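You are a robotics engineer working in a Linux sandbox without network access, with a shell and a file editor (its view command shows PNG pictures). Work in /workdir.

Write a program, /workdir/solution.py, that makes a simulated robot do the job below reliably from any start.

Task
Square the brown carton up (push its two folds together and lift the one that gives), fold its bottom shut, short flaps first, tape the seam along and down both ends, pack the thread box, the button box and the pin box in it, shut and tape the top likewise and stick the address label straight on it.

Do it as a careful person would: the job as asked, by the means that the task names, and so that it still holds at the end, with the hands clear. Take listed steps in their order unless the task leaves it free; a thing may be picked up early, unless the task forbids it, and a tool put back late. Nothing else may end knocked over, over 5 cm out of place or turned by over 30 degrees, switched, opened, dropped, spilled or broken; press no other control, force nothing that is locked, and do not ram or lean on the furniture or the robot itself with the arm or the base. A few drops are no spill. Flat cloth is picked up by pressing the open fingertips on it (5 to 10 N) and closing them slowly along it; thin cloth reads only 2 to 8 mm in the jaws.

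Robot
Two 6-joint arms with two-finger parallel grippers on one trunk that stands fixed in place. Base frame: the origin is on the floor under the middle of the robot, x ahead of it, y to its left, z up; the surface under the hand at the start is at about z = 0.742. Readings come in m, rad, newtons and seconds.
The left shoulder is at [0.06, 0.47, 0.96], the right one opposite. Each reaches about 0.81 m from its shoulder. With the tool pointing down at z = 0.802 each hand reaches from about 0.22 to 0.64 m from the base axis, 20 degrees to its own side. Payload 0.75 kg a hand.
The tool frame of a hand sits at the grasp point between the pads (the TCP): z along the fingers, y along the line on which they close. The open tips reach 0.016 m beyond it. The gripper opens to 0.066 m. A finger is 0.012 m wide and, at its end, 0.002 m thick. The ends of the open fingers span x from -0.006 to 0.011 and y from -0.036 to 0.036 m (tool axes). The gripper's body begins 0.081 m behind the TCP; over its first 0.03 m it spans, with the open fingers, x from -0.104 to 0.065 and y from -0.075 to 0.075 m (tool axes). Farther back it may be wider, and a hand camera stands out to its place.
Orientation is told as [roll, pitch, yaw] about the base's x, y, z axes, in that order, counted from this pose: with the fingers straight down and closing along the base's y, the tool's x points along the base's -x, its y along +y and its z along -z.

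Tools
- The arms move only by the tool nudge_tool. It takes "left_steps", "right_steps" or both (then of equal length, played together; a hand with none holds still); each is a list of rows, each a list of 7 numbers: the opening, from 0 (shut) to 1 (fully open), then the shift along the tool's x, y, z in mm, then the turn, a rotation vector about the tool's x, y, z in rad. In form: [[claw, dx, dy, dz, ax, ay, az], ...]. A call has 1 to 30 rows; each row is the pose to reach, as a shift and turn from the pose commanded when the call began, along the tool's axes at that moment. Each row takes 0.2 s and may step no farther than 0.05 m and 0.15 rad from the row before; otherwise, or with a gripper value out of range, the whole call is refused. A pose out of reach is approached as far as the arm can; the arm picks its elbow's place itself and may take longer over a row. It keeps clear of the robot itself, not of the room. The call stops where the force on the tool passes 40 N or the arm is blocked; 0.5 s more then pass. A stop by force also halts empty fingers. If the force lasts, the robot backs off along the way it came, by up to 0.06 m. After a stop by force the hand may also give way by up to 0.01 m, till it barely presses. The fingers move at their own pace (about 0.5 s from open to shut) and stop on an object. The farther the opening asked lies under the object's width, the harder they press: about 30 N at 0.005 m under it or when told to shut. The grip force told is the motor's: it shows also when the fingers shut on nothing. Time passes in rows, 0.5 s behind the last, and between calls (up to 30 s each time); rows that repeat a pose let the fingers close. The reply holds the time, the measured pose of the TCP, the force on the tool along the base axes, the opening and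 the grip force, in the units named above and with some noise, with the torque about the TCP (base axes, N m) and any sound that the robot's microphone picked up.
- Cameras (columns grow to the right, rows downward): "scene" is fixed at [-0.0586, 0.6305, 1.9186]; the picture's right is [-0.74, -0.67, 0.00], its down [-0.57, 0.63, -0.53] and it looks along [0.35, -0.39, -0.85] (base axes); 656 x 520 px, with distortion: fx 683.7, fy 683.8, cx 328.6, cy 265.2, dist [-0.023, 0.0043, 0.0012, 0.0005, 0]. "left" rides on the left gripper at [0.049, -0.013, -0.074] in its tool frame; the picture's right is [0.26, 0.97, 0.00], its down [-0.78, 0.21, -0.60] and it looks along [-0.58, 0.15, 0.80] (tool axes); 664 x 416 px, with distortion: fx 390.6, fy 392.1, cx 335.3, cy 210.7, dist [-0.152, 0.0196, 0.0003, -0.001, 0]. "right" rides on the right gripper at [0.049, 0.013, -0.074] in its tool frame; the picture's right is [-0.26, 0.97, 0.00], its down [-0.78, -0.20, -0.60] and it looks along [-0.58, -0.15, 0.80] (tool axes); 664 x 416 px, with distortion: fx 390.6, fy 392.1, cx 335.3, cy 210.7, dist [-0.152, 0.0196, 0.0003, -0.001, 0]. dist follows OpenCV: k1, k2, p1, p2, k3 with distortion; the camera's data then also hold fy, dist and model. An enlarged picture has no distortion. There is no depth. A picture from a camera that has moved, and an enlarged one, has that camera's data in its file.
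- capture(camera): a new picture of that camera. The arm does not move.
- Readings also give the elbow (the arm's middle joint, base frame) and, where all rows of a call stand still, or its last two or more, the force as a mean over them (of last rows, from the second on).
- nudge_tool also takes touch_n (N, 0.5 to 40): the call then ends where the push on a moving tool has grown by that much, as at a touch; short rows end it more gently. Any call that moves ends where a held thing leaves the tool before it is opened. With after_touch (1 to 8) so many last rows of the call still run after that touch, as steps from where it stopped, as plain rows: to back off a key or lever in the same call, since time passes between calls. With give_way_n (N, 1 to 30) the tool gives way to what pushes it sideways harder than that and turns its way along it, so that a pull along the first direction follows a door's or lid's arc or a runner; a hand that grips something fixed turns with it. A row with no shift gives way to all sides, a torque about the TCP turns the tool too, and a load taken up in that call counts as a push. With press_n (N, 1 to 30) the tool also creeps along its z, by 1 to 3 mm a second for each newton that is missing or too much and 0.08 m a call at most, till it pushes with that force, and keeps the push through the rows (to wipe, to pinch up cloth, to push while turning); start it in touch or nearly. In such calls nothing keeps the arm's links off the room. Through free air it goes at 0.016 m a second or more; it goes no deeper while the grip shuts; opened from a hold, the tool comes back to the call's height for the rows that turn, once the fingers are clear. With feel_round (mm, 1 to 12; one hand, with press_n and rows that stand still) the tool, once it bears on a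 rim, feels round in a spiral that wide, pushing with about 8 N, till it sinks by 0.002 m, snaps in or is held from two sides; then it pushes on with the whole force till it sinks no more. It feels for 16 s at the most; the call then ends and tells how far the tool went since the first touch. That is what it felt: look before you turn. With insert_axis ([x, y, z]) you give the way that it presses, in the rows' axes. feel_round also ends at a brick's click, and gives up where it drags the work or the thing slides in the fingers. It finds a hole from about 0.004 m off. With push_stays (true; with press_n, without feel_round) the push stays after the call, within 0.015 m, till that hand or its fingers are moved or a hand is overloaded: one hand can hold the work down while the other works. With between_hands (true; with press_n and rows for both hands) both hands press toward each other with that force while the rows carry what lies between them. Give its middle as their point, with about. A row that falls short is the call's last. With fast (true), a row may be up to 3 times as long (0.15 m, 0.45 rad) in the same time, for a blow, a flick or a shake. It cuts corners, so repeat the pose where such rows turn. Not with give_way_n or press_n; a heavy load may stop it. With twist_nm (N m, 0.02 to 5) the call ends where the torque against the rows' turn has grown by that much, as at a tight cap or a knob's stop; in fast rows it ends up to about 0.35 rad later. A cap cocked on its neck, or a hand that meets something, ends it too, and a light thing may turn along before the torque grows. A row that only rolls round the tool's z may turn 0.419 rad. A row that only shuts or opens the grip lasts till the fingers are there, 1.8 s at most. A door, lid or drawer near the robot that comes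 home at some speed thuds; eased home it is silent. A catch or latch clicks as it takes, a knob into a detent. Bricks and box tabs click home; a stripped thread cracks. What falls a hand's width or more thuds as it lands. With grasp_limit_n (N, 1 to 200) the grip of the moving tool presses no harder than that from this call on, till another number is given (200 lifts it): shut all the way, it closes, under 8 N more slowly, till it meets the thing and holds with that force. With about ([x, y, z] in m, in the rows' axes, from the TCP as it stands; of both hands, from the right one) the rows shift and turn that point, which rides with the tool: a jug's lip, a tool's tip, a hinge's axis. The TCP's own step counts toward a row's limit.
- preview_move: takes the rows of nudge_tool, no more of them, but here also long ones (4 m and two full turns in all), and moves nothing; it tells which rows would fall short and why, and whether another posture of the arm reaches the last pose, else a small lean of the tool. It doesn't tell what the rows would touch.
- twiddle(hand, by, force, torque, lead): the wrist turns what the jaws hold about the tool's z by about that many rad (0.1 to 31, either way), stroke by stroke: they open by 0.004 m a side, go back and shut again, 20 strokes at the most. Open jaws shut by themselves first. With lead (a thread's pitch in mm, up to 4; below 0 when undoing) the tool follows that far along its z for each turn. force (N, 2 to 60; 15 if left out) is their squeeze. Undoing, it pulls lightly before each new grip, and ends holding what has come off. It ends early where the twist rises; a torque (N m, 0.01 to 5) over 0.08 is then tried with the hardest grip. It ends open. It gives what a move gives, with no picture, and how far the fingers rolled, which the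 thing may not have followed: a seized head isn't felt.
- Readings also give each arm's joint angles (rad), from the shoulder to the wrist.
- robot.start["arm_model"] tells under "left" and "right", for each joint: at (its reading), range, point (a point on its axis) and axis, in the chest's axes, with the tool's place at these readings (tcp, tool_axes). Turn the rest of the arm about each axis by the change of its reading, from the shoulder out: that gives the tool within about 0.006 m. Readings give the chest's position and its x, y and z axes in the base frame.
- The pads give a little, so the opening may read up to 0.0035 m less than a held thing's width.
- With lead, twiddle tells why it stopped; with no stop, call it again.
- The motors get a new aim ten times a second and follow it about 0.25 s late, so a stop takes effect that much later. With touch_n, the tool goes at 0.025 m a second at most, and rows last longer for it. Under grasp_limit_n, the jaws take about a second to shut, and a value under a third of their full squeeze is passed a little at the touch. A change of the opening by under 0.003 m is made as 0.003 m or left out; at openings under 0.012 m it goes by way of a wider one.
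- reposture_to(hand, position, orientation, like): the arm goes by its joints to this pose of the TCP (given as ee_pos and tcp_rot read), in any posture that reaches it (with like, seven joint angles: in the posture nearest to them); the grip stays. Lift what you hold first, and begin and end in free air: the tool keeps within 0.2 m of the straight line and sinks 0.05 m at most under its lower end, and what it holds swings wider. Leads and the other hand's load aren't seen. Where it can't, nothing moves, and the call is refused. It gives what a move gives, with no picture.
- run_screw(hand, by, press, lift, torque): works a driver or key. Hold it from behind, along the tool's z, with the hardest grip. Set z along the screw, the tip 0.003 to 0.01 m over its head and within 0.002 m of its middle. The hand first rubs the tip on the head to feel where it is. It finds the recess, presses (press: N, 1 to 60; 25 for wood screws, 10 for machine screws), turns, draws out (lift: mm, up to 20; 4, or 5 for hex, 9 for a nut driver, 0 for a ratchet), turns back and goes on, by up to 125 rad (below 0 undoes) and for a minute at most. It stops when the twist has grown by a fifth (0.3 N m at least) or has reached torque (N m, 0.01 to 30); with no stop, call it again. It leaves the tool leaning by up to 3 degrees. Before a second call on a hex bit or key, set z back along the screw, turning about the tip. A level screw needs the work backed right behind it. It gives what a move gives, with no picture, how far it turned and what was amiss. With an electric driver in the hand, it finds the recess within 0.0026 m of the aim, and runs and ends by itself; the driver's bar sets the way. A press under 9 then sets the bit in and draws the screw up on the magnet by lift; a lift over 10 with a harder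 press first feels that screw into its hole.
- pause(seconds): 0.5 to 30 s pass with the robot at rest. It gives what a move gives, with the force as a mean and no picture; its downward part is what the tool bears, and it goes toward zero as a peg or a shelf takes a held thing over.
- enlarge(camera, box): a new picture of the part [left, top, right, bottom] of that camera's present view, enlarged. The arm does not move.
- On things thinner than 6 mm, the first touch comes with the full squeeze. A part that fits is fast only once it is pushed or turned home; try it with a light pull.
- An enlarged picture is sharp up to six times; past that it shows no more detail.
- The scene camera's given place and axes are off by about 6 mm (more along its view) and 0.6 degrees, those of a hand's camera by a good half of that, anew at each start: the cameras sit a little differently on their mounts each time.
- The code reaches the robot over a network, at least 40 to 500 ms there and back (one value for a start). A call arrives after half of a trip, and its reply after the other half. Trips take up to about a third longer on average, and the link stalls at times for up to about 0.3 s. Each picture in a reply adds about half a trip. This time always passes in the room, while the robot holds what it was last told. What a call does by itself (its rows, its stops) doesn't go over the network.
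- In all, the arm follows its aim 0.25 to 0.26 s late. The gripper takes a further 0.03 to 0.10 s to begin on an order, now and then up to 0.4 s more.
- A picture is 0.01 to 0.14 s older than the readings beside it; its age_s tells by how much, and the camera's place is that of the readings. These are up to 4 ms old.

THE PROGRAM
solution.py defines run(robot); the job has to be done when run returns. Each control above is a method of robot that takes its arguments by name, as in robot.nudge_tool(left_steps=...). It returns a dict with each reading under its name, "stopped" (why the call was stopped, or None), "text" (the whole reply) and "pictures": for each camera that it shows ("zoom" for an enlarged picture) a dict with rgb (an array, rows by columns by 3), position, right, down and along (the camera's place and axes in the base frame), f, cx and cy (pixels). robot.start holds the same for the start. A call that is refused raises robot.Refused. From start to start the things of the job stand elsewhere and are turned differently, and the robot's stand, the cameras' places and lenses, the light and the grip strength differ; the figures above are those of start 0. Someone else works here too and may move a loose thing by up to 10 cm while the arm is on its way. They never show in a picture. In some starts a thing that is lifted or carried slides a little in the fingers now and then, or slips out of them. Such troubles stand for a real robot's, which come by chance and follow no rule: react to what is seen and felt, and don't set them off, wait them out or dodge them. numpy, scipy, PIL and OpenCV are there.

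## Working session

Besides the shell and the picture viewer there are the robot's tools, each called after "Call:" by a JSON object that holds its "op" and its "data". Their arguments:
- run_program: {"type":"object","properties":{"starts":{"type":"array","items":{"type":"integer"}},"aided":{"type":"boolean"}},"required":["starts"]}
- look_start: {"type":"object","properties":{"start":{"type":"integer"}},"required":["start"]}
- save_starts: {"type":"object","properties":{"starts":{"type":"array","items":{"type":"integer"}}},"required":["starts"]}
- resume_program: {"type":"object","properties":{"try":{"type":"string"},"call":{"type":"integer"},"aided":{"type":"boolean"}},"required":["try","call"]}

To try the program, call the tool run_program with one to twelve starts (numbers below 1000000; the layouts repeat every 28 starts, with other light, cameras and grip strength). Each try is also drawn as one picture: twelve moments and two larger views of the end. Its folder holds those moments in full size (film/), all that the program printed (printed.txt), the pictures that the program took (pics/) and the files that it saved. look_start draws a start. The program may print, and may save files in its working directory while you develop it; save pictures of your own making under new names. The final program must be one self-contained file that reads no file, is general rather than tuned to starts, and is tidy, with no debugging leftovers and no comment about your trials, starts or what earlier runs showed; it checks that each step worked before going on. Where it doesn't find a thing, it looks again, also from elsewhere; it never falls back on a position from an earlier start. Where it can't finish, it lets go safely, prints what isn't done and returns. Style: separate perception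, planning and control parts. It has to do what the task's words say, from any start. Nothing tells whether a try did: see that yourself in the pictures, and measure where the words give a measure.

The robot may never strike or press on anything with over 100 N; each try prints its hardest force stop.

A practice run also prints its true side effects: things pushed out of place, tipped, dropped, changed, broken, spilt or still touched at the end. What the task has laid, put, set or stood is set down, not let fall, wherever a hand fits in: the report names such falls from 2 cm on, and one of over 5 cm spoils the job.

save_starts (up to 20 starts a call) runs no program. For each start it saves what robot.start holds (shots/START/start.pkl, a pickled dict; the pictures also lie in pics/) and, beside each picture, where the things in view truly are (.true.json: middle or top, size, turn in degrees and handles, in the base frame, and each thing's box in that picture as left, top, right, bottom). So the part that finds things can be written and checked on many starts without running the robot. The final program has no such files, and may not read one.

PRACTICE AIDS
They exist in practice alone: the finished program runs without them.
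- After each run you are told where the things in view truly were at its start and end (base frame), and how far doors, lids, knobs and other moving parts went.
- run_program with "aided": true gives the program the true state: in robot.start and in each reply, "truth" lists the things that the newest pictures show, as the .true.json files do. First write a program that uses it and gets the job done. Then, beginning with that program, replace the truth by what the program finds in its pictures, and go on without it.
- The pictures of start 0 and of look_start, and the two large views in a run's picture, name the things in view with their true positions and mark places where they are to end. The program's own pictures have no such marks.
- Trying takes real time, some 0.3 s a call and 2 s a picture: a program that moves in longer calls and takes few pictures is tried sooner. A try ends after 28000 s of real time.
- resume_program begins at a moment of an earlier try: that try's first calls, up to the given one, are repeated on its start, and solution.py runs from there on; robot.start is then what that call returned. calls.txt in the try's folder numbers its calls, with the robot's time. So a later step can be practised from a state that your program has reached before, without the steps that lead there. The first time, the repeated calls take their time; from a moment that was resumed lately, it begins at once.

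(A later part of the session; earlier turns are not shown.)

```bash
cd /workdir && cat src/30_vision.py
```

```text
# ======================================================================================
# Perception: pictures, and the fitting of shapes to them
# ======================================================================================

class View:
    """A picture with the place of its camera, and the colour of each pixel by name.

    Colours are judged against that of the table. Dark pixels near the given balls are taken
    for the robot and count neither for nor against a fit.
    """

    def __init__(self, picture, balls, table_colour=None, pose=None):
        self.position, self.axes = pose or camera_pose(picture)
        self.focal = vec(picture["f"], picture.get("fy", picture["f"]))
        self.centre = vec(picture["cx"], picture["cy"])
        self.lens = picture["dist"] if picture.get("dist") is not None else np.zeros(5)
        self.rgb = cv2.GaussianBlur(picture["rgb"].astype(np.float32), (0, 0), 0.8)
        self.size = np.array(self.rgb.shape[1::-1])
        logs = np.log(self.rgb + 8)
        self.table_colour = self._table_colour(logs) if table_colour is None else table_colour
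        red, green, blue = np.moveaxis(logs - self.table_colour.astype(np.float32), -1, 0)
        clipped = self.rgb[..., 0] > 248
        red = np.where(clipped, np.maximum(red, (green - 0.42 * blue) / 0.58), red)
        self.light = (red + green + blue) / 3
        self.warmth = red - blue
        self.hue = green - red + 0.42 * self.warmth
        self.hidden = self._robot_pixels(*balls)
        self._colours = {}

    def _table_colour(self, logs):
        x, y = np.meshgrid(np.linspace(0.33, 0.6, 40), np.linspace(-0.55, 0.55, 120))
        pixels = self.project(np.stack([x, y, np.full_like(x, TABLE_Z)], -1).reshape(-1, 3))
        pixels = pixels[self.shows(pixels)].astype(int)
        samples = logs[pixels[:, 1], pixels[:, 0]] if len(pixels) > 200 else logs.reshape(-1, 3)
        light = samples.sum(1)
        return np.median(samples[light >= np.percentile(light, 75)], 0)

    def _robot_pixels(self, centres, radii):
        near = np.zeros(self.light.shape, np.uint8)
        depths = self.depth(centres)
        for pixel, depth, radius in zip(self.project(centres), depths, radii):
            if depth > 0.01:
                size = self.focal[0] * (radius + 0.012) / depth
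                cv2.circle(near, tuple(int(v) for v in pixel), int(size), 1, -1)
        grey = (self.light < -0.45) & (self.warmth < -0.08) | (self.light < -1.1) & (
            self.warmth < 0.15)
        robot = (near & grey & (np.abs(self.hue) < 0.15) & (self.warmth > -0.5)).astype(np.uint8)
        robot = cv2.morphologyEx(robot, cv2.MORPH_OPEN, np.ones((3, 3), np.uint8))
        return cv2.dilate(robot, np.ones((5, 5), np.uint8)).astype(np.float32)

    def colour(self, name):
        """How surely each pixel has this colour, from 0 to 1."""
        if name not in self._colours:
            sure = COLOURS[name](self.light, self.warmth, self.hue)
            self._colours[name] = sure.astype(np.float32)
        return self._colours[name]

    def depth(self, points):
        return (points - self.position) @ self.axes[:, 2]

    def project(self, points, pose=None):
        position, axes = pose or (self.position, self.axes)
        local = (points - position) @ axes
        depth = np.maximum(local[..., 2], 0.002)
        x, y = local[..., 0] / depth, local[..., 1] / depth
        k1, k2, p1, p2, _ = self.lens
        r = np.minimum(x * x + y * y, 2.0)
        scale = 1 + k1 * r + k2 * r * r
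        return np.stack([x * scale + 2 * p1 * x * y + p2 * (r + 2 * x * x),
                         y * scale + 2 * p2 * x * y + p1 * (r + 2 * y * y)],
                        -1) * self.focal + self.centre

    def shows(self, pixels):
        return ((pixels > 2) & (pixels < self.size - 3)).all(-1)

    def read(self, image, pixels, outside=0.0):
        """Values of an image at a two-dimensional array of pixel positions."""
        if pixels.size == 0:
            return np.zeros(pixels.shape[:-1] + image.shape[2:], np.float32)
        return cv2.remap(image, np.clip(pixels, -9, 9000).astype(np.float32), None,
                         cv2.INTER_LINEAR, borderMode=cv2.BORDER_CONSTANT, borderValue=outside)

    def clear(self, pixels):
        return self.read(self.hidden, pixels, 1.0) < 0.1


def camera_pose(picture):
    return (np.array(picture["position"], float),
            axes_from(np.array(picture["along"], float), np.array(picture["down"], float)))


def untinted(hue, width=0.1):
    return ramp(np.abs(hue), width + 0.1, width)


COLOURS = {
    "card": lambda light, warmth, hue: (ramp(warmth, 0.15, 0.27) * ramp(warmth, 1.05, 0.8)
                                        * untinted(hue)),
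    "tape": lambda light, warmth, hue: ramp(warmth, 0.55, 0.75) * untinted(hue, 0.17),
    "red": lambda light, warmth, hue: ramp(hue, -0.08, -0.2) * ramp(warmth, -0.05, 0.1),
    "purple": lambda light, warmth, hue: ramp(hue, -0.08, -0.2) * ramp(warmth, 0.05, -0.1),
    "green": lambda light, warmth, hue: ramp(hue, 0.08, 0.2),
    "blue": lambda light, warmth, hue: ramp(warmth, -0.42, -0.58) * untinted(hue, 0.15),
    "white": lambda light, warmth, hue: (ramp(warmth, 0.03, -0.1) * ramp(light, -0.6, -0.35)
                                         * untinted(hue)),
    "dark": lambda light, warmth, hue: (ramp(light, -0.45, -0.75) * ramp(warmth, 0.1, -0.05)
                                        * ramp(warmth, -0.6, -0.45) * untinted(hue)),
}


class Solid(NamedTuple):
    """A convex prism: a counter-clockwise polygon between two heights."""
    polygon: np.ndarray
    low: float
    high: float
    colour: str


def slab(x, y, z, colour):
    return Solid(np.array([(x[0], y[0]), (x[1], y[0]), (x[1], y[1]), (x[0], y[1])]), *z, colour)


def disc(centre, radius, z, colour, corners=24):
    angles = np.arange(corners) * 2 * np.pi / corners
    radius *= 2 / (1 + np.cos(np.pi / corners))
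    return Solid(centre + radius * np.c_[np.cos(angles), np.sin(angles)], *z, colour)


class Shape:
    """Solids with points along their edges; links maps joint angles to the solids' frames."""

    def __init__(self, solids, spacing=0.008, links=None):
        self.solids, self.links = solids, links
        self.colours = np.array([solid.colour for solid in solids])
        faces = max(len(solid.polygon) for solid in solids) + 2
        self.normals = np.zeros((len(solids), faces, 3))
        self.offsets = np.ones((len(solids), faces))
        rows = []
        for index, solid in enumerate(solids):
            low = np.c_[solid.polygon, np.full(len(solid.polygon), solid.low)]
            high = low + (solid.high - solid.low) * Z
            sides = unit(np.cross(np.roll(low, -1, 0) - low, Z))
            self.normals[index, :len(low) + 2] = np.vstack([sides, Z, -Z])
            self.offsets[index, :len(low) + 2] = np.r_[dot(sides, low), solid.high, -solid.low]
            for i, side in enumerate(sides):
                j = (i + 1) % len(low)
                for a, b, other in ((low[i], low[j], -Z), (high[i], high[j], Z),
                                    (low[i], high[i], sides[i - 1])):
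                    count = round(norm(b - a) / spacing) if solid.colour else 0
                    rows += [(index, a + (b - a) * (k + 0.5) / count, unit(b - a), side, other)
                             for k in range(count)]
        self.owner, self.points, self.tangents, self.face_a, self.face_b = map(
            np.array, zip(*rows))


class Thing:
    """A shape at a place, with the angles of its joints."""

    def __init__(self, shape, p, R, joints=()):
        self.shape, self.p, self.R, self.joints = shape, p, R, np.array(joints, float)
        if shape.links:
            axes, places = shape.links(self.joints)
        else:
            axes, places = np.tile(LEVEL, (len(shape.solids), 1, 1)), np.zeros((1, 3))
        self.axes = R @ axes
        self.places = np.broadcast_to(p + places @ R.T, (len(axes), 3))

    def at(self, p=None, R=None, joints=None):
        return type(self)(self.shape, self.p if p is None else p, self.R if R is None else R,
                          self.joints if joints is None else joints)

    def changed(self, change):
        """Shifted by change[:3], turned by change[3:6] and with change[6:] added to the joints."""
        return self.at(self.p + change[:3], rot(np.radians(change[3:6])) @ self.R,
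                       self.joints + change[6:])

    def carried(self, before, after):
        """Where it gets to when a frame that holds it goes from one pose to another."""
        R = after[1] @ before[1].T
        return self.at(after[0] + R @ (self.p - before[0]), R @ self.R)

    def point(self, local):
        return self.p + self.R @ local

    def edge_points(self, indices):
        owner = self.shape.owner[indices]
        return self.places[owner] + turned(self.axes[owner], self.shape.points[indices])

    def corners(self, index):
        solid = self.shape.solids[index]
        local = np.vstack([np.c_[solid.polygon, np.full(len(solid.polygon), z)]
                           for z in (solid.low, solid.high)])
        return self.places[index] + local @ self.axes[index].T

    def blocks(self):
        blocks = []
        for solid, axes, place in zip(self.shape.solids, self.axes, self.places):
            low, high = np.r_[solid.polygon.min(0), solid.low], np.r_[solid.polygon.max(0),
                                                                      solid.high]
            blocks.append(Block(place + axes @ (low + high) / 2, (high - low) / 2, axes))
        return blocks

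    def hit(self, origin, directions):
        """How far each ray goes until it meets the thing, and which solid it meets."""
        normals = self.shape.normals @ np.swapaxes(self.axes, 1, 2)
        gaps = self.shape.offsets - dot(normals, (origin - self.places)[:, None])
        rates = (normals.reshape(-1, 3) @ directions.T).reshape(*gaps.shape, -1)
        times = gaps[..., None] / np.where(rates == 0, 1e-12, rates)
        enter = np.where(rates < 0, times, 0).max(1)
        leave = np.where(rates >= 0, times, np.inf).min(1)
        lengths = np.where(enter < leave, enter, np.inf)
        return lengths.min(0), lengths.argmin(0)


class Outline:
    """The edge points of a thing that a view should show, with their outward normals in it.

    A point is free where another colour lies behind it; elsewhere only shading marks it.
    """

    def __init__(self, thing, view, others=()):
        shape, axes = thing.shape, thing.axes[thing.shape.owner]
        points = thing.edge_points(slice(None))
        rays = unit(points - view.position)
        a, b = turned(axes, shape.face_a), turned(axes, shape.face_b)
        index = np.flatnonzero((dot(a, rays) * dot(b, rays) < 0) & view.shows(
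            view.project(points)) & (view.depth(points) > 0.03))
        points, rays, axes = points[index], rays[index], axes[index]
        across = np.cross(turned(axes, shape.tangents[index]), rays)
        outward = unit(across) * np.sign(dot(across, (a + b)[index]))[:, None]
        distance, colours = norm(points - view.position), shape.colours[shape.owner[index]]
        probes = np.vstack([rays, unit(points + 0.003 * outward - view.position)])
        seen = norm(across) > 0.3
        nearest, free, flush = np.full(len(index), np.inf), np.ones_like(seen), ~seen
        for body in (thing, *others):
            (ahead, beside), (_, solid) = (np.split(v, 2) for v in body.hit(view.position, probes))
            seen &= (ahead > distance - 0.002) & (beside > distance - 0.02)
            closer = beside < nearest
            nearest = np.minimum(nearest, beside)
            free = np.where(closer, body.shape.colours[solid] != colours, free)
            level = np.abs(dot(body.axes[solid][:, :, 2], axes[:, :, 2])) > 0.85
            flush = np.where(closer, level & (beside < distance + 0.009), flush)
        keep = seen & (free | ~flush)
        self.view, self.index, self.free = view, index[keep], free[keep]
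        self.points, self.colours = points[keep], colours[keep]
        self.pixels = view.project(self.points)
        along = view.project(self.points + 0.001 * np.cross(outward, rays)[keep]) - self.pixels
        step = view.project(self.points + 0.001 * outward[keep]) - self.pixels
        normals = unit(along[:, ::-1] * vec(1, -1))
        self.normals = normals * np.sign(dot(normals, step))[:, None]
        self.scale = 1000 * np.abs(dot(self.normals, step))

    def _profile(self, offsets):
        """Pixels along the normals, and how surely each has its edge point's own colour."""
        pixels = self.pixels[:, None] + offsets[..., None] * self.normals[:, None]
        own = np.zeros(pixels.shape[:2], np.float32)
        for colour in set(self.colours):
            rows = self.colours == colour
            own[rows] = self.view.read(self.view.colour(colour), pixels[rows])
        return pixels, own

    def evidence(self, width):
        """For each point that is not hidden: whether an edge lies within width, from -1 to 1."""
        pixels, own = self._profile(np.maximum(width * self.scale, 2.0)[:, None] * vec(-1, 1))
        light = self.view.read(self.view.light, pixels)
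        shading = own[:, 0] * ramp(np.abs(light[:, 0] - light[:, 1]), 0.03, 0.15)
        value = np.where(self.free, np.maximum(own[:, 0] - own[:, 1], 0.5 * shading
                                               - (own[:, 1] > own[:, 0] + 0.5)), shading)
        return value[self.view.clear(pixels).all(1)]

    def matches(self, reach):
        """The likeliest edge within reach of each point: its pixel and its weight."""
        limits = np.maximum(reach * self.scale, 2.0)
        span = int(min(limits.max(initial=2), 90)) + 4
        steps = np.arange(-span, span + 1.0)
        pixels, own = self._profile(steps[None])
        rgb = self.view.read(self.view.rgb, pixels)
        clear = self.view.clear(pixels)
        change = norm(rgb[:, 2:] - rgb[:, :-2])
        strength = change[:, 2:-2] / (norm(rgb[:, 3:-3]) + 60)
        inside, outside = own[:, :-6], own[:, 6:]
        likely = np.where(self.free[:, None], np.maximum(inside - outside, 0.15 * inside), inside)
        peak = (change[:, 2:-2] >= change[:, 1:-3]) & (change[:, 2:-2] > change[:, 3:-1])
        offsets = steps[3:-3] / limits[:, None]
        merit = likely * ramp(strength, 0.015, 0.12) * (
            peak & clear[:, :-6] & clear[:, 6:] & (np.abs(offsets) <= 1))
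        best = (merit * np.sqrt(strength) * np.exp(-offsets ** 2)).argmax(1)
        rows = np.arange(len(best))
        before, here, after = (change[rows, best + k] for k in (1, 2, 3))
        shift = np.clip((after - before) / np.maximum(4 * here - 2 * before - 2 * after, 1e-6),
                        -0.5, 0.5)
        found = self.pixels + (steps[3:-3][best] + shift)[:, None] * self.normals
        return found, merit[rows, best]


def evidence(thing, views, width, others=()):
    return np.concatenate([Outline(thing, view, others).evidence(width) for view in views])


def score(thing, views, width, others=()):
    return (evidence(thing, views, width, others) - 0.3).sum()


def agreement(thing, views, others=(), least=15):
    """The share of the thing's outline that the views bear out."""
    values = evidence(thing, views, 0.003, others)
    return values.sum() / max(len(values), least)


def robust_step(misses, slopes, weights, x, rounds=8):
    """The change of x that best cancels the misses, outliers aside, and keeps x near zero."""
    step = np.zeros(len(x))
    for _ in range(rounds):
        trusted = slopes.T * (weights / (1 + (misses + slopes @ step) ** 2))
        step = np.linalg.solve(trusted @ slopes + np.eye(len(x)), -trusted @ misses - x)
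    return step


def refine(thing, views, spread, others=(), reaches=(0.012, 0.008, 0.005, 0.003, 0.002)):
    """Moves a thing until its outline lies on the edges in the views.

    spread tells for each entry of a change how far the thing may be off, where 0 holds it; or
    it lists whole changes by which the thing may be off.
    """
    steps = np.diag(spread)[np.flatnonzero(spread)] if np.ndim(spread) == 1 else np.array(spread)
    x = np.zeros(len(steps))
    for reach in reaches:
        now = thing.changed(x @ steps)
        outlines = [Outline(now, view, others) for view in views]
        found, weights = zip(*(outline.matches(reach) for outline in outlines))

        def misses(body):
            return np.concatenate([
                dot(o.view.project(body.edge_points(o.index)) - pixels, o.normals) / o.scale
                for o, pixels in zip(outlines, found)]) / (reach / 3)

        start = misses(now)
        slopes = np.array([misses(thing.changed((x + 0.01 * e) @ steps)) - start
                           for e in np.eye(len(x))]).T / 0.01
        x = x + robust_step(start, slopes, 0.5 * np.concatenate(weights), x)
    return thing.changed(x @ steps)


def sweep(thing, views, entry, amounts, width, others=()):
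    """The thing changed in one entry by the best of the amounts, if that is clearly better."""
    change = np.eye(6 + len(thing.joints))[entry]
    trials = [thing.changed(amount * change) for amount in amounts]
    return max([thing] + trials,
               key=lambda trial: score(trial, views, width, others) + 4 * (trial is thing))


def fill(image, corners, value):
    cv2.fillConvexPoly(image, cv2.convexHull(np.round(corners).astype(np.int32)), value)


def covered(view, pixels, colour, things):
    """Whether things that are known account for this colour at the pixels."""
    mask = np.zeros(view.light.shape, np.uint8)
    for thing in things:
        for index in np.flatnonzero(thing.shape.colours == colour):
            corners = thing.corners(index)
            if view.depth(corners).min() > 0.02:
                fill(mask, view.project(np.linspace(corners, np.roll(corners, 1, 0), 8)
                                        .reshape(-1, 3)), 1)
    return view.read(cv2.dilate(mask, np.ones((5, 5), np.uint8)), pixels) > 0


def sightings(thing, views, region, turns, others=(), count=5, cell=0.004):
    """Where in a region of the table the thing may lie, turned by any of turns, best first.

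    Each of its colours is mapped as from above and matched with bands along its borders.
    """
    margin, (x0, x1, y0, y1) = 0.24, region
    xs, ys = np.arange(x0 - margin, x1 + margin, cell), np.arange(y0 - margin, y1 + margin, cell)
    half = int(margin / cell)
    tops = [block.centre[2] + np.abs(block.axes[2]) @ block.half for block in thing.blocks()]
    maps = {}
    for colour in set(thing.shape.colours) - {""}:
        height = np.mean(np.array(tops)[thing.shape.colours == colour])
        grid = np.stack(np.meshgrid(xs, ys, [height], indexing="ij"), -1)[:, :, 0]
        total, seen = 0.0, 0.5
        for view in views:
            pixels = view.project(grid)
            clear = view.clear(pixels) & ~covered(view, pixels, colour, others)
            total = total + clear * (view.read(view.colour(colour), pixels) - 0.3)
            seen = seen + clear
        maps[colour] = (total / seen).astype(np.float32)
    found = []
    for angle in turns:
        trial = thing.at(R=turn(Z, angle) @ thing.R)
        plan = np.full((2 * half + 1,) * 2, 255, np.uint8)
        for index in np.argsort(tops):
            if thing.shape.colours[index] in maps:
                corners = (trial.corners(index) - trial.p)[:, 1::-1] / cell + half
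                fill(plan, corners, list(maps).index(thing.shape.colours[index]))
        votes = 0.0
        for number, colour_map in enumerate(maps.values()):
            mask, band = (plan == number).astype(np.uint8), np.ones((9, 9), np.uint8)
            pattern = 2.0 * mask - cv2.erode(mask, band) - cv2.dilate(mask, band)
            votes = votes + cv2.matchTemplate(colour_map, pattern.astype(np.float32), cv2.TM_CCORR)
        for _ in range(2):
            i, j = np.unravel_index(votes.argmax(), votes.shape)
            found.append((votes[i, j], angle, trial.at(p=vec(xs[i + half], ys[j + half],
                                                             thing.p[2]))))
            votes[max(i - 10, 0):i + 11, max(j - 10, 0):j + 11] = -np.inf
    best = []
    for _, angle, trial in sorted(found, key=lambda entry: -entry[0]):
        if all(norm(trial.p - other.p) > 0.025 or abs(wrap(angle - other_angle)) > 25
               for other_angle, other in best):
            best.append((angle, trial))
    return [trial for _, trial in best[:count]]


def silhouette_matches(thing, middle, view, colour, turns, reach, count=3):
    """The thing, turned about middle and slid by up to reach, where its silhouette fits best."""
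    colours = (view.colour(colour) - 0.4) * (1 - view.hidden)
    slopes = np.array([view.project(middle + 0.01 * axis) - view.project(middle) for axis in (X, Y)]).T / 0.01
    span = int(reach * norm(slopes).max())
    padded = cv2.copyMakeBorder(colours, *[span] * 4, cv2.BORDER_CONSTANT, value=0)
    found = []
    for angle in turns:
        trial = thing.carried((middle, LEVEL), (middle, turn(Z, angle)))
        mask = np.zeros(colours.shape, np.uint8)
        for index in range(len(trial.axes)):
            fill(mask, view.project(trial.corners(index)), 1)
        band = np.ones((2 * int(0.012 * norm(slopes).max()) + 1,) * 2, np.uint8)
        pattern = 2.0 * mask - cv2.erode(mask, band) - cv2.dilate(mask, band)
        votes = cv2.matchTemplate(padded, pattern.astype(np.float32), cv2.TM_CCORR)
        row, column = np.unravel_index(votes.argmax(), votes.shape)
        shift = np.linalg.solve(slopes, vec(column, row) - span)
        found.append((votes[row, column], trial.at(trial.p + np.r_[shift, 0])))
    return [trial for _, trial in sorted(found, key=lambda entry: -entry[0])[:count]]
```

```bash
cd /workdir && cat src/35_shapes.py src/80_survey.py
```

```text
# ======================================================================================
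# Perception: the things of the job
# ======================================================================================

TABLE_Z, MAT_Z = 0.74, 0.742
MAT_HALF, MAT_TINT = vec(0.145, 0.19), vec(-0.385, 0.37)
MAT_SHAPE = Shape([slab(*np.outer(MAT_HALF, (-1, 1)), (-0.0005, 0), "green")], 0.006)
POSTER_SHAPE = Shape([slab((0, 0.305), (-0.215, 0.215), (-0.003, 0), "white")], 0.01)

LENGTH, WIDTH, HEIGHT, FLAP, CARD = 0.2, 0.14, 0.096, 0.0712, 0.0034
SHORT_FLAP_DROP = 0.004
FRONT, FAR_END, BACK, NEAR_END = range(4)
UPPER, LOWER = 1, 5
SHORT_FLAPS, LONG_FLAPS = (UPPER + FAR_END, UPPER + NEAR_END), (UPPER + FRONT, UPPER + BACK)


def carton_links(joints):
    """Frames of the walls, upper and lower flaps: x along the wall, z out of the carton."""
    side = WIDTH * blend(X, Y, joints[0])
    corners = np.array([ZERO, LENGTH * X, LENGTH * X + side, side]) - LENGTH / 2 * X
    along = unit(np.roll(corners, -1, 0) - corners)
    out = np.cross(along, Z)
    walls = np.stack([along, np.tile(Z, (4, 1)), out], -1)
    middles = (corners + np.roll(corners, -1, 0)) / 2 + CARD / 2 * out
    hinges = (HEIGHT / 2 - SHORT_FLAP_DROP * vec(0, 1, 0, 1))[:, None] * Z
    upper = walls @ about(0, -np.radians(joints[UPPER:UPPER + 4]))
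    lower = walls @ about(2, np.pi) @ about(0, -np.radians(joints[LOWER:LOWER + 4]))
    return np.vstack([walls, upper, lower]), np.vstack([middles, middles + hinges,
                                                        middles - hinges])


def carton_shape():
    card = (-CARD / 2, CARD / 2)
    long_wall = slab((-LENGTH / 2, LENGTH / 2), (-HEIGHT / 2, HEIGHT / 2), card, "card")
    low = HEIGHT / 2 - SHORT_FLAP_DROP
    short_wall = slab((-WIDTH / 2, WIDTH / 2), (-low, low), card, "card")
    long_flap = slab((-LENGTH / 2, LENGTH / 2), (0, FLAP), card, "card")
    short_flap = slab((0.004 - WIDTH / 2, WIDTH / 2 - 0.004), (0, FLAP), card, "card")
    return Shape([long_wall, short_wall] * 2 + [long_flap, short_flap] * 4, 0.01, carton_links)


CARTON_SHAPE = carton_shape()


class Carton(Thing):
    """The carton. Its frame lies on the inside of the front wall: u along it, v into the carton
    and w toward the upper flaps. Its joints are the angle between the walls, then how far each
    upper and each lower flap is folded in."""

    @property
    def u(self):
        return self.R[:, 0]

    @property
    def v(self):
        return self.R[:, 1]

    @property
    def corner_angle(self):
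        return self.joints[0]

    @property
    def is_rigid(self):
        """Whether it stands on its taped bottom."""
        return bool(self.joints[LOWER] > 45)

    @property
    def centre(self):
        return self.p + WIDTH / 2 * blend(self.u, self.v, self.corner_angle)

    @property
    def top(self):
        return self.centre + HEIGHT / 2 * self.R[:, 2]

    def with_joints(self, first, *angles):
        joints = self.joints.copy()
        joints[first:first + len(angles)] = angles
        return self.at(joints=joints)


def apart(a, b):
    """How far two places of the carton are from each other, at its ends."""
    return norm(a.centre - b.centre) + LENGTH / 2 * norm(a.u - b.u)


def lying_carton(x, y, yaw, corner_angle=2.0):
    R = turn(Z, yaw) @ turn(X, 90)
    return Carton(CARTON_SHAPE, vec(x, y, MAT_Z + CARD), R, [corner_angle] + [0] * 8)


def standing_carton(centre, yaw, upper=(0, 0, 0, 0), lower_shut=False):
    R = turn(Z, yaw)
    height = MAT_Z + HEIGHT / 2 + (CARD / 2 if lower_shut else FLAP)
    p = vec(centre[0], centre[1], height) - WIDTH / 2 * R[:, 1]
    return Carton(CARTON_SHAPE, p, R, [90, *upper] + [90 * lower_shut] * 4)


def box_shape(length, width, height, colour):
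    return Shape([slab((-length / 2, length / 2), (-width / 2, width / 2),
                       (-height / 2, height / 2), colour)], 0.005)


BOX_SIZES = {"thread box": vec(0.105, 0.052, 0.034), "button box": vec(0.082, 0.048, 0.032),
             "pin box": vec(0.072, 0.044, 0.026)}
BOX_SHAPES = {name: box_shape(*size, colour)
              for (name, size), colour in zip(BOX_SIZES.items(), ("green", "purple", "red"))}

# The gun's frame: origin in the middle of the roll, x toward the roller, z along the roll's axis.
ROLLER, ROLLER_RADIUS = vec(0.104, -0.058, 0), 0.0125
HANDLE_WIDTH, GUN_MASS = 0.02, 0.45
GUN_Z = TABLE_Z + 0.029
GUN_SHAPE = Shape([
    disc(vec(0, 0), 0.055, (-0.024, 0.024), "tape"),
    disc(vec(0, 0), 0.037, (0.024, 0.025), "blue"),
    slab((-0.191, -0.06), (-0.0355, -0.0145), (-0.0155, 0.0155), "blue"),
    disc(ROLLER[:2], ROLLER_RADIUS, (-0.024, 0.024), "tape", 12),
    Solid(np.array([(0.0485, 0.023), (0.0925, -0.064), (0.0935, -0.0635), (0.0495, 0.0235)]),
          -0.024, 0.024, "tape"),
    Solid(np.array([(0.0945, -0.0335), (0.112, -0.05), (0.113, -0.049), (0.0955, -0.0325)]),
          -0.024, 0.024, "tape"),
    Solid(np.array([(-0.075, -0.04), (0.1, -0.066), (0.115, -0.055), (0.1, -0.03), (0, 0.015),
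                    (-0.075, 0.015)]), -0.029, -0.027, ""),
], 0.006)

# The label's frame: x from the end that is free on the feeder to the other end.
LABEL_LENGTH, LABEL_WIDTH, LABEL_Z = 0.1, 0.062, TABLE_Z + 0.0755
LABEL_SOLID = slab((-LABEL_LENGTH / 2, LABEL_LENGTH / 2), (-LABEL_WIDTH / 2, LABEL_WIDTH / 2),
                   (-0.0003, 0), "white")
FEEDER_SOLID = slab((-0.016, 0.091), (-0.059, 0.059), (TABLE_Z - LABEL_Z, -0.0005), "dark")
LABEL_SHAPE = Shape([LABEL_SOLID], 0.004)
FEEDER_SHAPE = Shape([FEEDER_SOLID, LABEL_SOLID], 0.005)
BARE_FEEDER_SHAPE = Shape([FEEDER_SOLID], 0.005)


class Kind(NamedTuple):
    """A thing that lies loose on the table, and how well its outline must agree with pictures."""
    model: Thing
    radius: float
    period: int
    least: float


CARTON, GUN, FEEDER, LABEL = "carton", "tape gun", "label feeder", "label"
KINDS = {CARTON: Kind(lying_carton(0, 0, 0), 0.22, 360, 0.55),
         GUN: Kind(Thing(GUN_SHAPE, GUN_Z * Z, LEVEL), 0.17, 360, 0.42),
         FEEDER: Kind(Thing(FEEDER_SHAPE, LABEL_Z * Z, LEVEL), 0.11, 360, 0.42),
         **{name: Kind(Thing(BOX_SHAPES[name], (TABLE_Z + size[2] / 2) * Z, LEVEL), 0.07, 180, 0.55)
            for name, size in BOX_SIZES.items()}}


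def on_table(thing):
    return np.r_[0.02, 0.02, 0, 0, 0, 10, np.zeros(len(thing.joints))]


def in_hand(hand_pose, slides, swings):
    """How far a held thing may have slid along and swung about each of the tool's axes."""
    p, R = hand_pose

    def spread(thing):
        return ([np.r_[slide * axis, ZERO] for slide, axis in zip(slides, R.T)]
                + [swing * np.r_[np.radians(np.cross(axis, thing.p - p)), axis]
                   for swing, axis in zip(swings, R.T)])
    return spread


def best_fit(trials, views, others=(), spread=on_table):
    """Refines each trial; gives the best and its agreement with the views."""
    fits = [refine(trial, views, spread(trial), others) for trial in trials]
    best = max(fits, key=lambda fit: score(fit, views, 0.002, others))
    return best, agreement(best, views, others)


def find(kind, views, region, others=()):
    """A thing's best place in a region of the table, and its agreement with the views."""
    trials = sightings(kind.model, views, region, np.arange(0, kind.period, 10), others)
    return best_fit(trials, views, others)


def box_extent(name, box):
    """Length, width and height of a box as it lies."""
    length, width, height = BOX_SIZES[name]
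    return vec(length, width, height) if abs(box.R[2, 2]) > 0.7 else vec(length, height, width)


def on_its_side(name):
    model = KINDS[name].model.at((TABLE_Z + BOX_SIZES[name][1] / 2) * Z, turn(X, 90))
    return KINDS[name]._replace(model=model)


def share_in_carton(carton, name, view):
    """How much of a box's top the view shows inside the open carton; thin fringes don't count."""
    size, colour, cell = BOX_SIZES[name], BOX_SHAPES[name].colours[0], 0.0025
    along, across = np.meshgrid(np.arange(-0.095, 0.096, cell), np.arange(-0.065, 0.066, cell))
    points = carton.centre + np.stack([along, across, 0 * along - 0.012], -1) @ carton.R.T
    mask = (view.read(view.colour(colour), view.project(points)) > 0.5).astype(np.uint8)
    for operation, width in ((cv2.MORPH_CLOSE, 3), (cv2.MORPH_OPEN, 5)):
        mask = cv2.morphologyEx(mask, operation, np.ones((width, width), np.uint8))
    return mask.sum() * cell ** 2 / (size[0] * size[1])


def tape_marks(carton, views):
    """By how much the middle is warmer in colour than the sides: up the near end, along the seam
    and down the far end. NaN where no view shows it."""
    end = LENGTH / 2 + CARD
    stations = ([(-end, z, -X) for z in (-0.024, -0.012)]
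                + [(x, CARD / 2, Z) for x in np.linspace(-0.085, 0.085, 6)]
                + [(end, z, X) for z in (-0.012, -0.024)])
    marks = np.full(len(stations), np.nan)
    for view, (index, (x, z, out)) in itertools.product(views, enumerate(stations)):
        points = carton.top + np.array([(x, y, z) for y in (-0.05, -0.04, -0.009, 0.009, 0.04, 0.05)]) @ carton.R.T
        pixels = view.project(points[None])
        if unit(view.position - points[2]) @ carton.R @ out > 0.25 and view.clear(pixels).all():
            warmth = view.read(view.warmth, pixels)[0]
            marks[index] = np.fmax(marks[index], warmth[2:4].min() - np.median(warmth[[0, 1, 4, 5]]))
    return marks


def slit_darkness(carton, views):
    """How much darker the views are where the slits between the flat carton's flaps should be."""
    across = WIDTH - LENGTH / 2 - 0.002 + np.linspace(-0.012, 0.012, 13)
    points = np.array([[carton.point(vec(s, 0.006, sign * w)) for s in across]
                       for sign in (-1, 1) for w in np.linspace(0.06, 0.11, 6)])
    total = 0.0
    for view in views:
        pixels = view.project(points)
        light = view.read(view.light, pixels)[view.clear(pixels).all(1)]
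        total += np.clip(light[:, [0, -1]].min(1) - light[:, 3:-3].min(1), 0, 0.4).sum()
    return total


def right_way_round(carton, views):
    """The flat carton looks the same when turned by half a turn, save for its slits."""
    other = carton.at(carton.p + WIDTH * carton.u, turn(Z, 180) @ carton.R)
    return max((carton, other), key=lambda trial: slit_darkness(trial, views))


def fit_carton(carton, views, others, loose=()):
    """Fits the carton's place, and its joints; those named in loose may be at any angle."""
    spread = np.r_[0.01, 0.01, 0, 0, 0, 5, 4, [5] * 4, [0] * 4]
    carton = refine(carton, views, spread, others, (0.02, 0.012, 0.008))
    for joint in loose:
        angles = np.arange(5, 130, 8) if joint == 0 else np.arange(-46, 91, 8)
        carton = sweep(carton, views, 6 + joint, angles - carton.joints[joint], 0.004, others)
    return refine(carton, views, spread, others, (0.008, 0.005, 0.003, 0.002))


def track_carton(guesses, views, others, loose=()):
    """The carton as the views show it, and its agreement; the first view is the scene's."""
    fits = [fit_carton(guesses[0], views, others, loose)]
    if agreement(fits[0], views, others) < 0.5:
        fits += [fit_carton(trial, views, others, loose) for guess in guesses
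                 for trial in silhouette_matches(guess, guess.centre, views[0], "card", range(-50, 51, 10), 0.13)]
    best = max(fits, key=lambda fit: score(fit, views, 0.003, others))
    return best, agreement(best, views, others)


def search_carton(guesses, view, others):
    """The carton wherever one view shows it, standing or lying like one of the guesses."""
    best = fit_carton(guesses[0], [view], others)
    if agreement(best, [view], others) < 0.45:
        fits = [fit_carton(near, [view], others) for guess in guesses
                for far in silhouette_matches(guess, guess.centre, view, "card", range(-90, 90, 12), 0.3)
                for near in silhouette_matches(far, far.centre, view, "card", range(-24, 25, 8), 0.06, 1)]
        best = max([best] + fits, key=lambda fit: score(fit, [view], 0.003, others))
    return best, agreement(best, [view], others, 60)


def fit_held_gun(gun, hand_pose, views, others):
    """The gun as it hangs in the fingers, about whose closing line it may have swung."""
    p, R = hand_pose
    trials = [gun.carried((p, LEVEL), (p, turn(R[:, 1], swing))) for swing in (0, -8, 8, -20, 20)]
    return best_fit(trials, views, others, in_hand(hand_pose, (0.004, 0.001, 0.004), (0.7, 4, 0.7)))


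def fit_held_label(label, hand_pose, views, others):
    """The label as it lies between the pads, were it not to droop; and its agreement."""
    tips = (hand_pose[0] + TIP * hand_pose[1][:, 2], hand_pose[1])
    across, normal = label.R[:, 1], label.R[:, 2]
    trials = [label.carried((tips[0], LEVEL), (tips[0], turn(across, droop) @ turn(normal, skew)))
              for droop in (0, 10, 22) for skew in (0, -10, 10)]
    seen = best_fit(trials, views, others, in_hand(tips, (0.004, 0.001, 0.004), (6, 6, 1)))[0]
    flat = rot(np.cross(seen.R[:, 2], normal))
    return (seen.carried((tips[0], LEVEL), (tips[0], flat)),
            max(agreement(seen, [view], others, 30) for view in views))


def find_poster(mat, view):
    """The poster that leans behind the mat, or None."""
    trials = [Thing(POSTER_SHAPE, mat.p + vec(x, y, 0), turn(Z, yaw) @ turn(Y, -60))
              for x in np.arange(0.16, 0.42, 0.02) for y in np.arange(-0.175, 0.18, 0.035)
              for yaw in range(-12, 13, 6)]
    trials.sort(key=lambda trial: -score(trial, [view], 0.012))
    fits = [refine(trial, [view], (0.02, 0.02, 0, 0, 0, 5), reaches=(0.03, 0.02, 0.012, 0.006))
            for trial in trials[:4]]
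    best = max(fits, key=lambda fit: score(fit, [view], 0.005))
    return best if evidence(best, [view], 0.006).sum() > 25 else None
# ======================================================================================
# The job
# ======================================================================================

MIDDLE = vec(0.43, 0.03, MAT_Z)
WHOLE_TABLE = (0.2, 0.75, -0.6, 0.65)
LOOKS = (vec(0.3, 0, -1), vec(0.2, 0.7, -1), vec(0.9, 0, -1), vec(0.2, -0.6, -1))


def calibrate(place):
    """Finds the mat, and from pictures of it the errors of both arms and all cameras."""
    for side in SIDES:
        place.rest(side, around(MIDDLE, 0.2))
    shots = [place.shoot("scene")]
    view = View(shots[0].picture, shots[0].balls)
    mat = sightings(Thing(MAT_SHAPE, MIDDLE, LEVEL), [view], WHOLE_TABLE, (-8, 0, 8))[0]
    mat = refine(mat, [view], (0.02, 0.02, 0, 0, 0, 5))
    poster = find_poster(mat, view)
    place.fixtures["poster"] = poster_block(poster) if poster else backdrop(mat.p[0] + 0.17)
    shots.append(place.shoot_closely(mat.p, 0.24))
    for attempt in range(3):
        for side in SIDES:
            for goal in plan_calibration(place.arms[side], mat, place.obstacles(side), 8, attempt):
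                place.travel(side, goal)
                shots.append(place.shoot(side))
            place.rest(side, around(mat.p, 0.2))
        calibration = Calibration(mat)
        cameras = [shot.camera for shot in calibration.fit(shots)]
        if min(map(cameras.count, SIDES)) >= 6 and "scene" in cameras:
            break
        mat = calibration.mat
    else:
        raise Trouble("the pictures of the mat do not agree with one another")
    place.calibration = calibration
    for side in SIDES:
        place.arms.calibrate(side, calibration.offsets(side))
    place.things["mat"] = calibration.mat


def scan(place):
    """Views of the whole table from the scene camera and both hands."""
    middle = place.things["mat"].p
    for side in SIDES:
        place.rest(side, around(middle, 0.2))
    views = [place.view("scene")] + [place.close_view(middle + y * Y, 0.25) for y in (-0.35, 0, 0.35)]
    for (side, y), x in itertools.product(zip(SIDES, (0.35, -0.33)), (-0.06, 0.14)):
        if not place.arms[side].holding:
            views.append(place.look(side, middle + vec(x, y, 0.02), 0.15, LOOKS[0], 0.33))
    return views


def recognise(place, name, views):
    """A thing's likeliest place in the views, and whether they leave no doubt of it."""
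    kind, others, fits = KINDS[name], place.others(name), []
    if name in place.things:
        fits.append(best_fit([place.things[name]], views, others))
    if not fits or fits[0][1] < kind.least:
        thing, fit = find(kind, views, WHOLE_TABLE, others)
        fits.append((right_way_round(thing, views) if name == CARTON else thing, fit))
        if name in place.tumbled and name in BOX_SIZES:
            fits.append(find(on_its_side(name), views, WHOLE_TABLE, others))
    thing, fit = max(fits, key=lambda entry: entry[1] - 0.05 * (entry is not fits[0]))
    print("recognise", name, thing.p.round(3), round(heading(thing.R[:, 0])), [round(float(f[1]), 2) for f in fits])
    return thing, fit >= kind.least


def locate(place, name, views):
    """Finds a thing on the table in the views; failing that, looks again from elsewhere."""
    radius = KINDS[name].radius
    thing, sure = recognise(place, name, views)
    for attempt in range(2 * len(LOOKS)):
        if sure:
            break
        if attempt % len(LOOKS) == 2:
            views = scan(place)
            place.tumbled.add(name)
        else:
            side = LEFT if thing.p[1] > 0 else RIGHT
            views = [place.look(side, thing.p, radius, LOOKS[attempt % len(LOOKS)], 0.2 + radius / 2),
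                     place.close_view(thing.p, radius + 0.1)] + views[:1] * (attempt > 0)
        thing, sure = recognise(place, name, views)
    if not sure:
        raise Trouble(f"the {name} is not to be found")
    place.things[name] = thing
    return thing


def find_lost(place, names):
    """Looks for those of the named things that are neither in a hand nor at a known place."""
    for name in names:
        if name not in (*place.things, *(place.arms[side].holding for side in SIDES)):
            place.tumbled.add(name)
            locate(place, name, scan(place))


def has_moved(place, name, views, tolerance=0.004):
    """Looks whether a thing still lies where it was taken to lie."""
    before = place.things[name]
    after = locate(place, name, views)
    return norm(after.p - before.p) > tolerance or abs(turned_by(name, before, after)) > 7


def turned_by(name, before, after):
    return wrap(heading(after.R[:, 0]) - heading(before.R[:, 0]), KINDS[name].period)


def last_look(place, name, views, path):
    """A path to a thing, shifted to where the views show it; None if it has moved far."""
    before = place.things[name]
    if has_moved(place, name, views, 0.01):
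        return None
    after = place.things[name]
    change = turn(Z, turned_by(name, before, after))
    return [goal._replace(p=after.p + change @ (goal.p - before.p), R=change @ goal.R)
            for goal in path]


def survey(place):
    views, doubtful = scan(place), []
    for name in KINDS:
        thing, sure = recognise(place, name, views)
        if sure:
            place.things[name] = thing
        else:
            doubtful.append(name)
    for name in doubtful:
        locate(place, name, views)
    del place.fixtures["clutter"]
```

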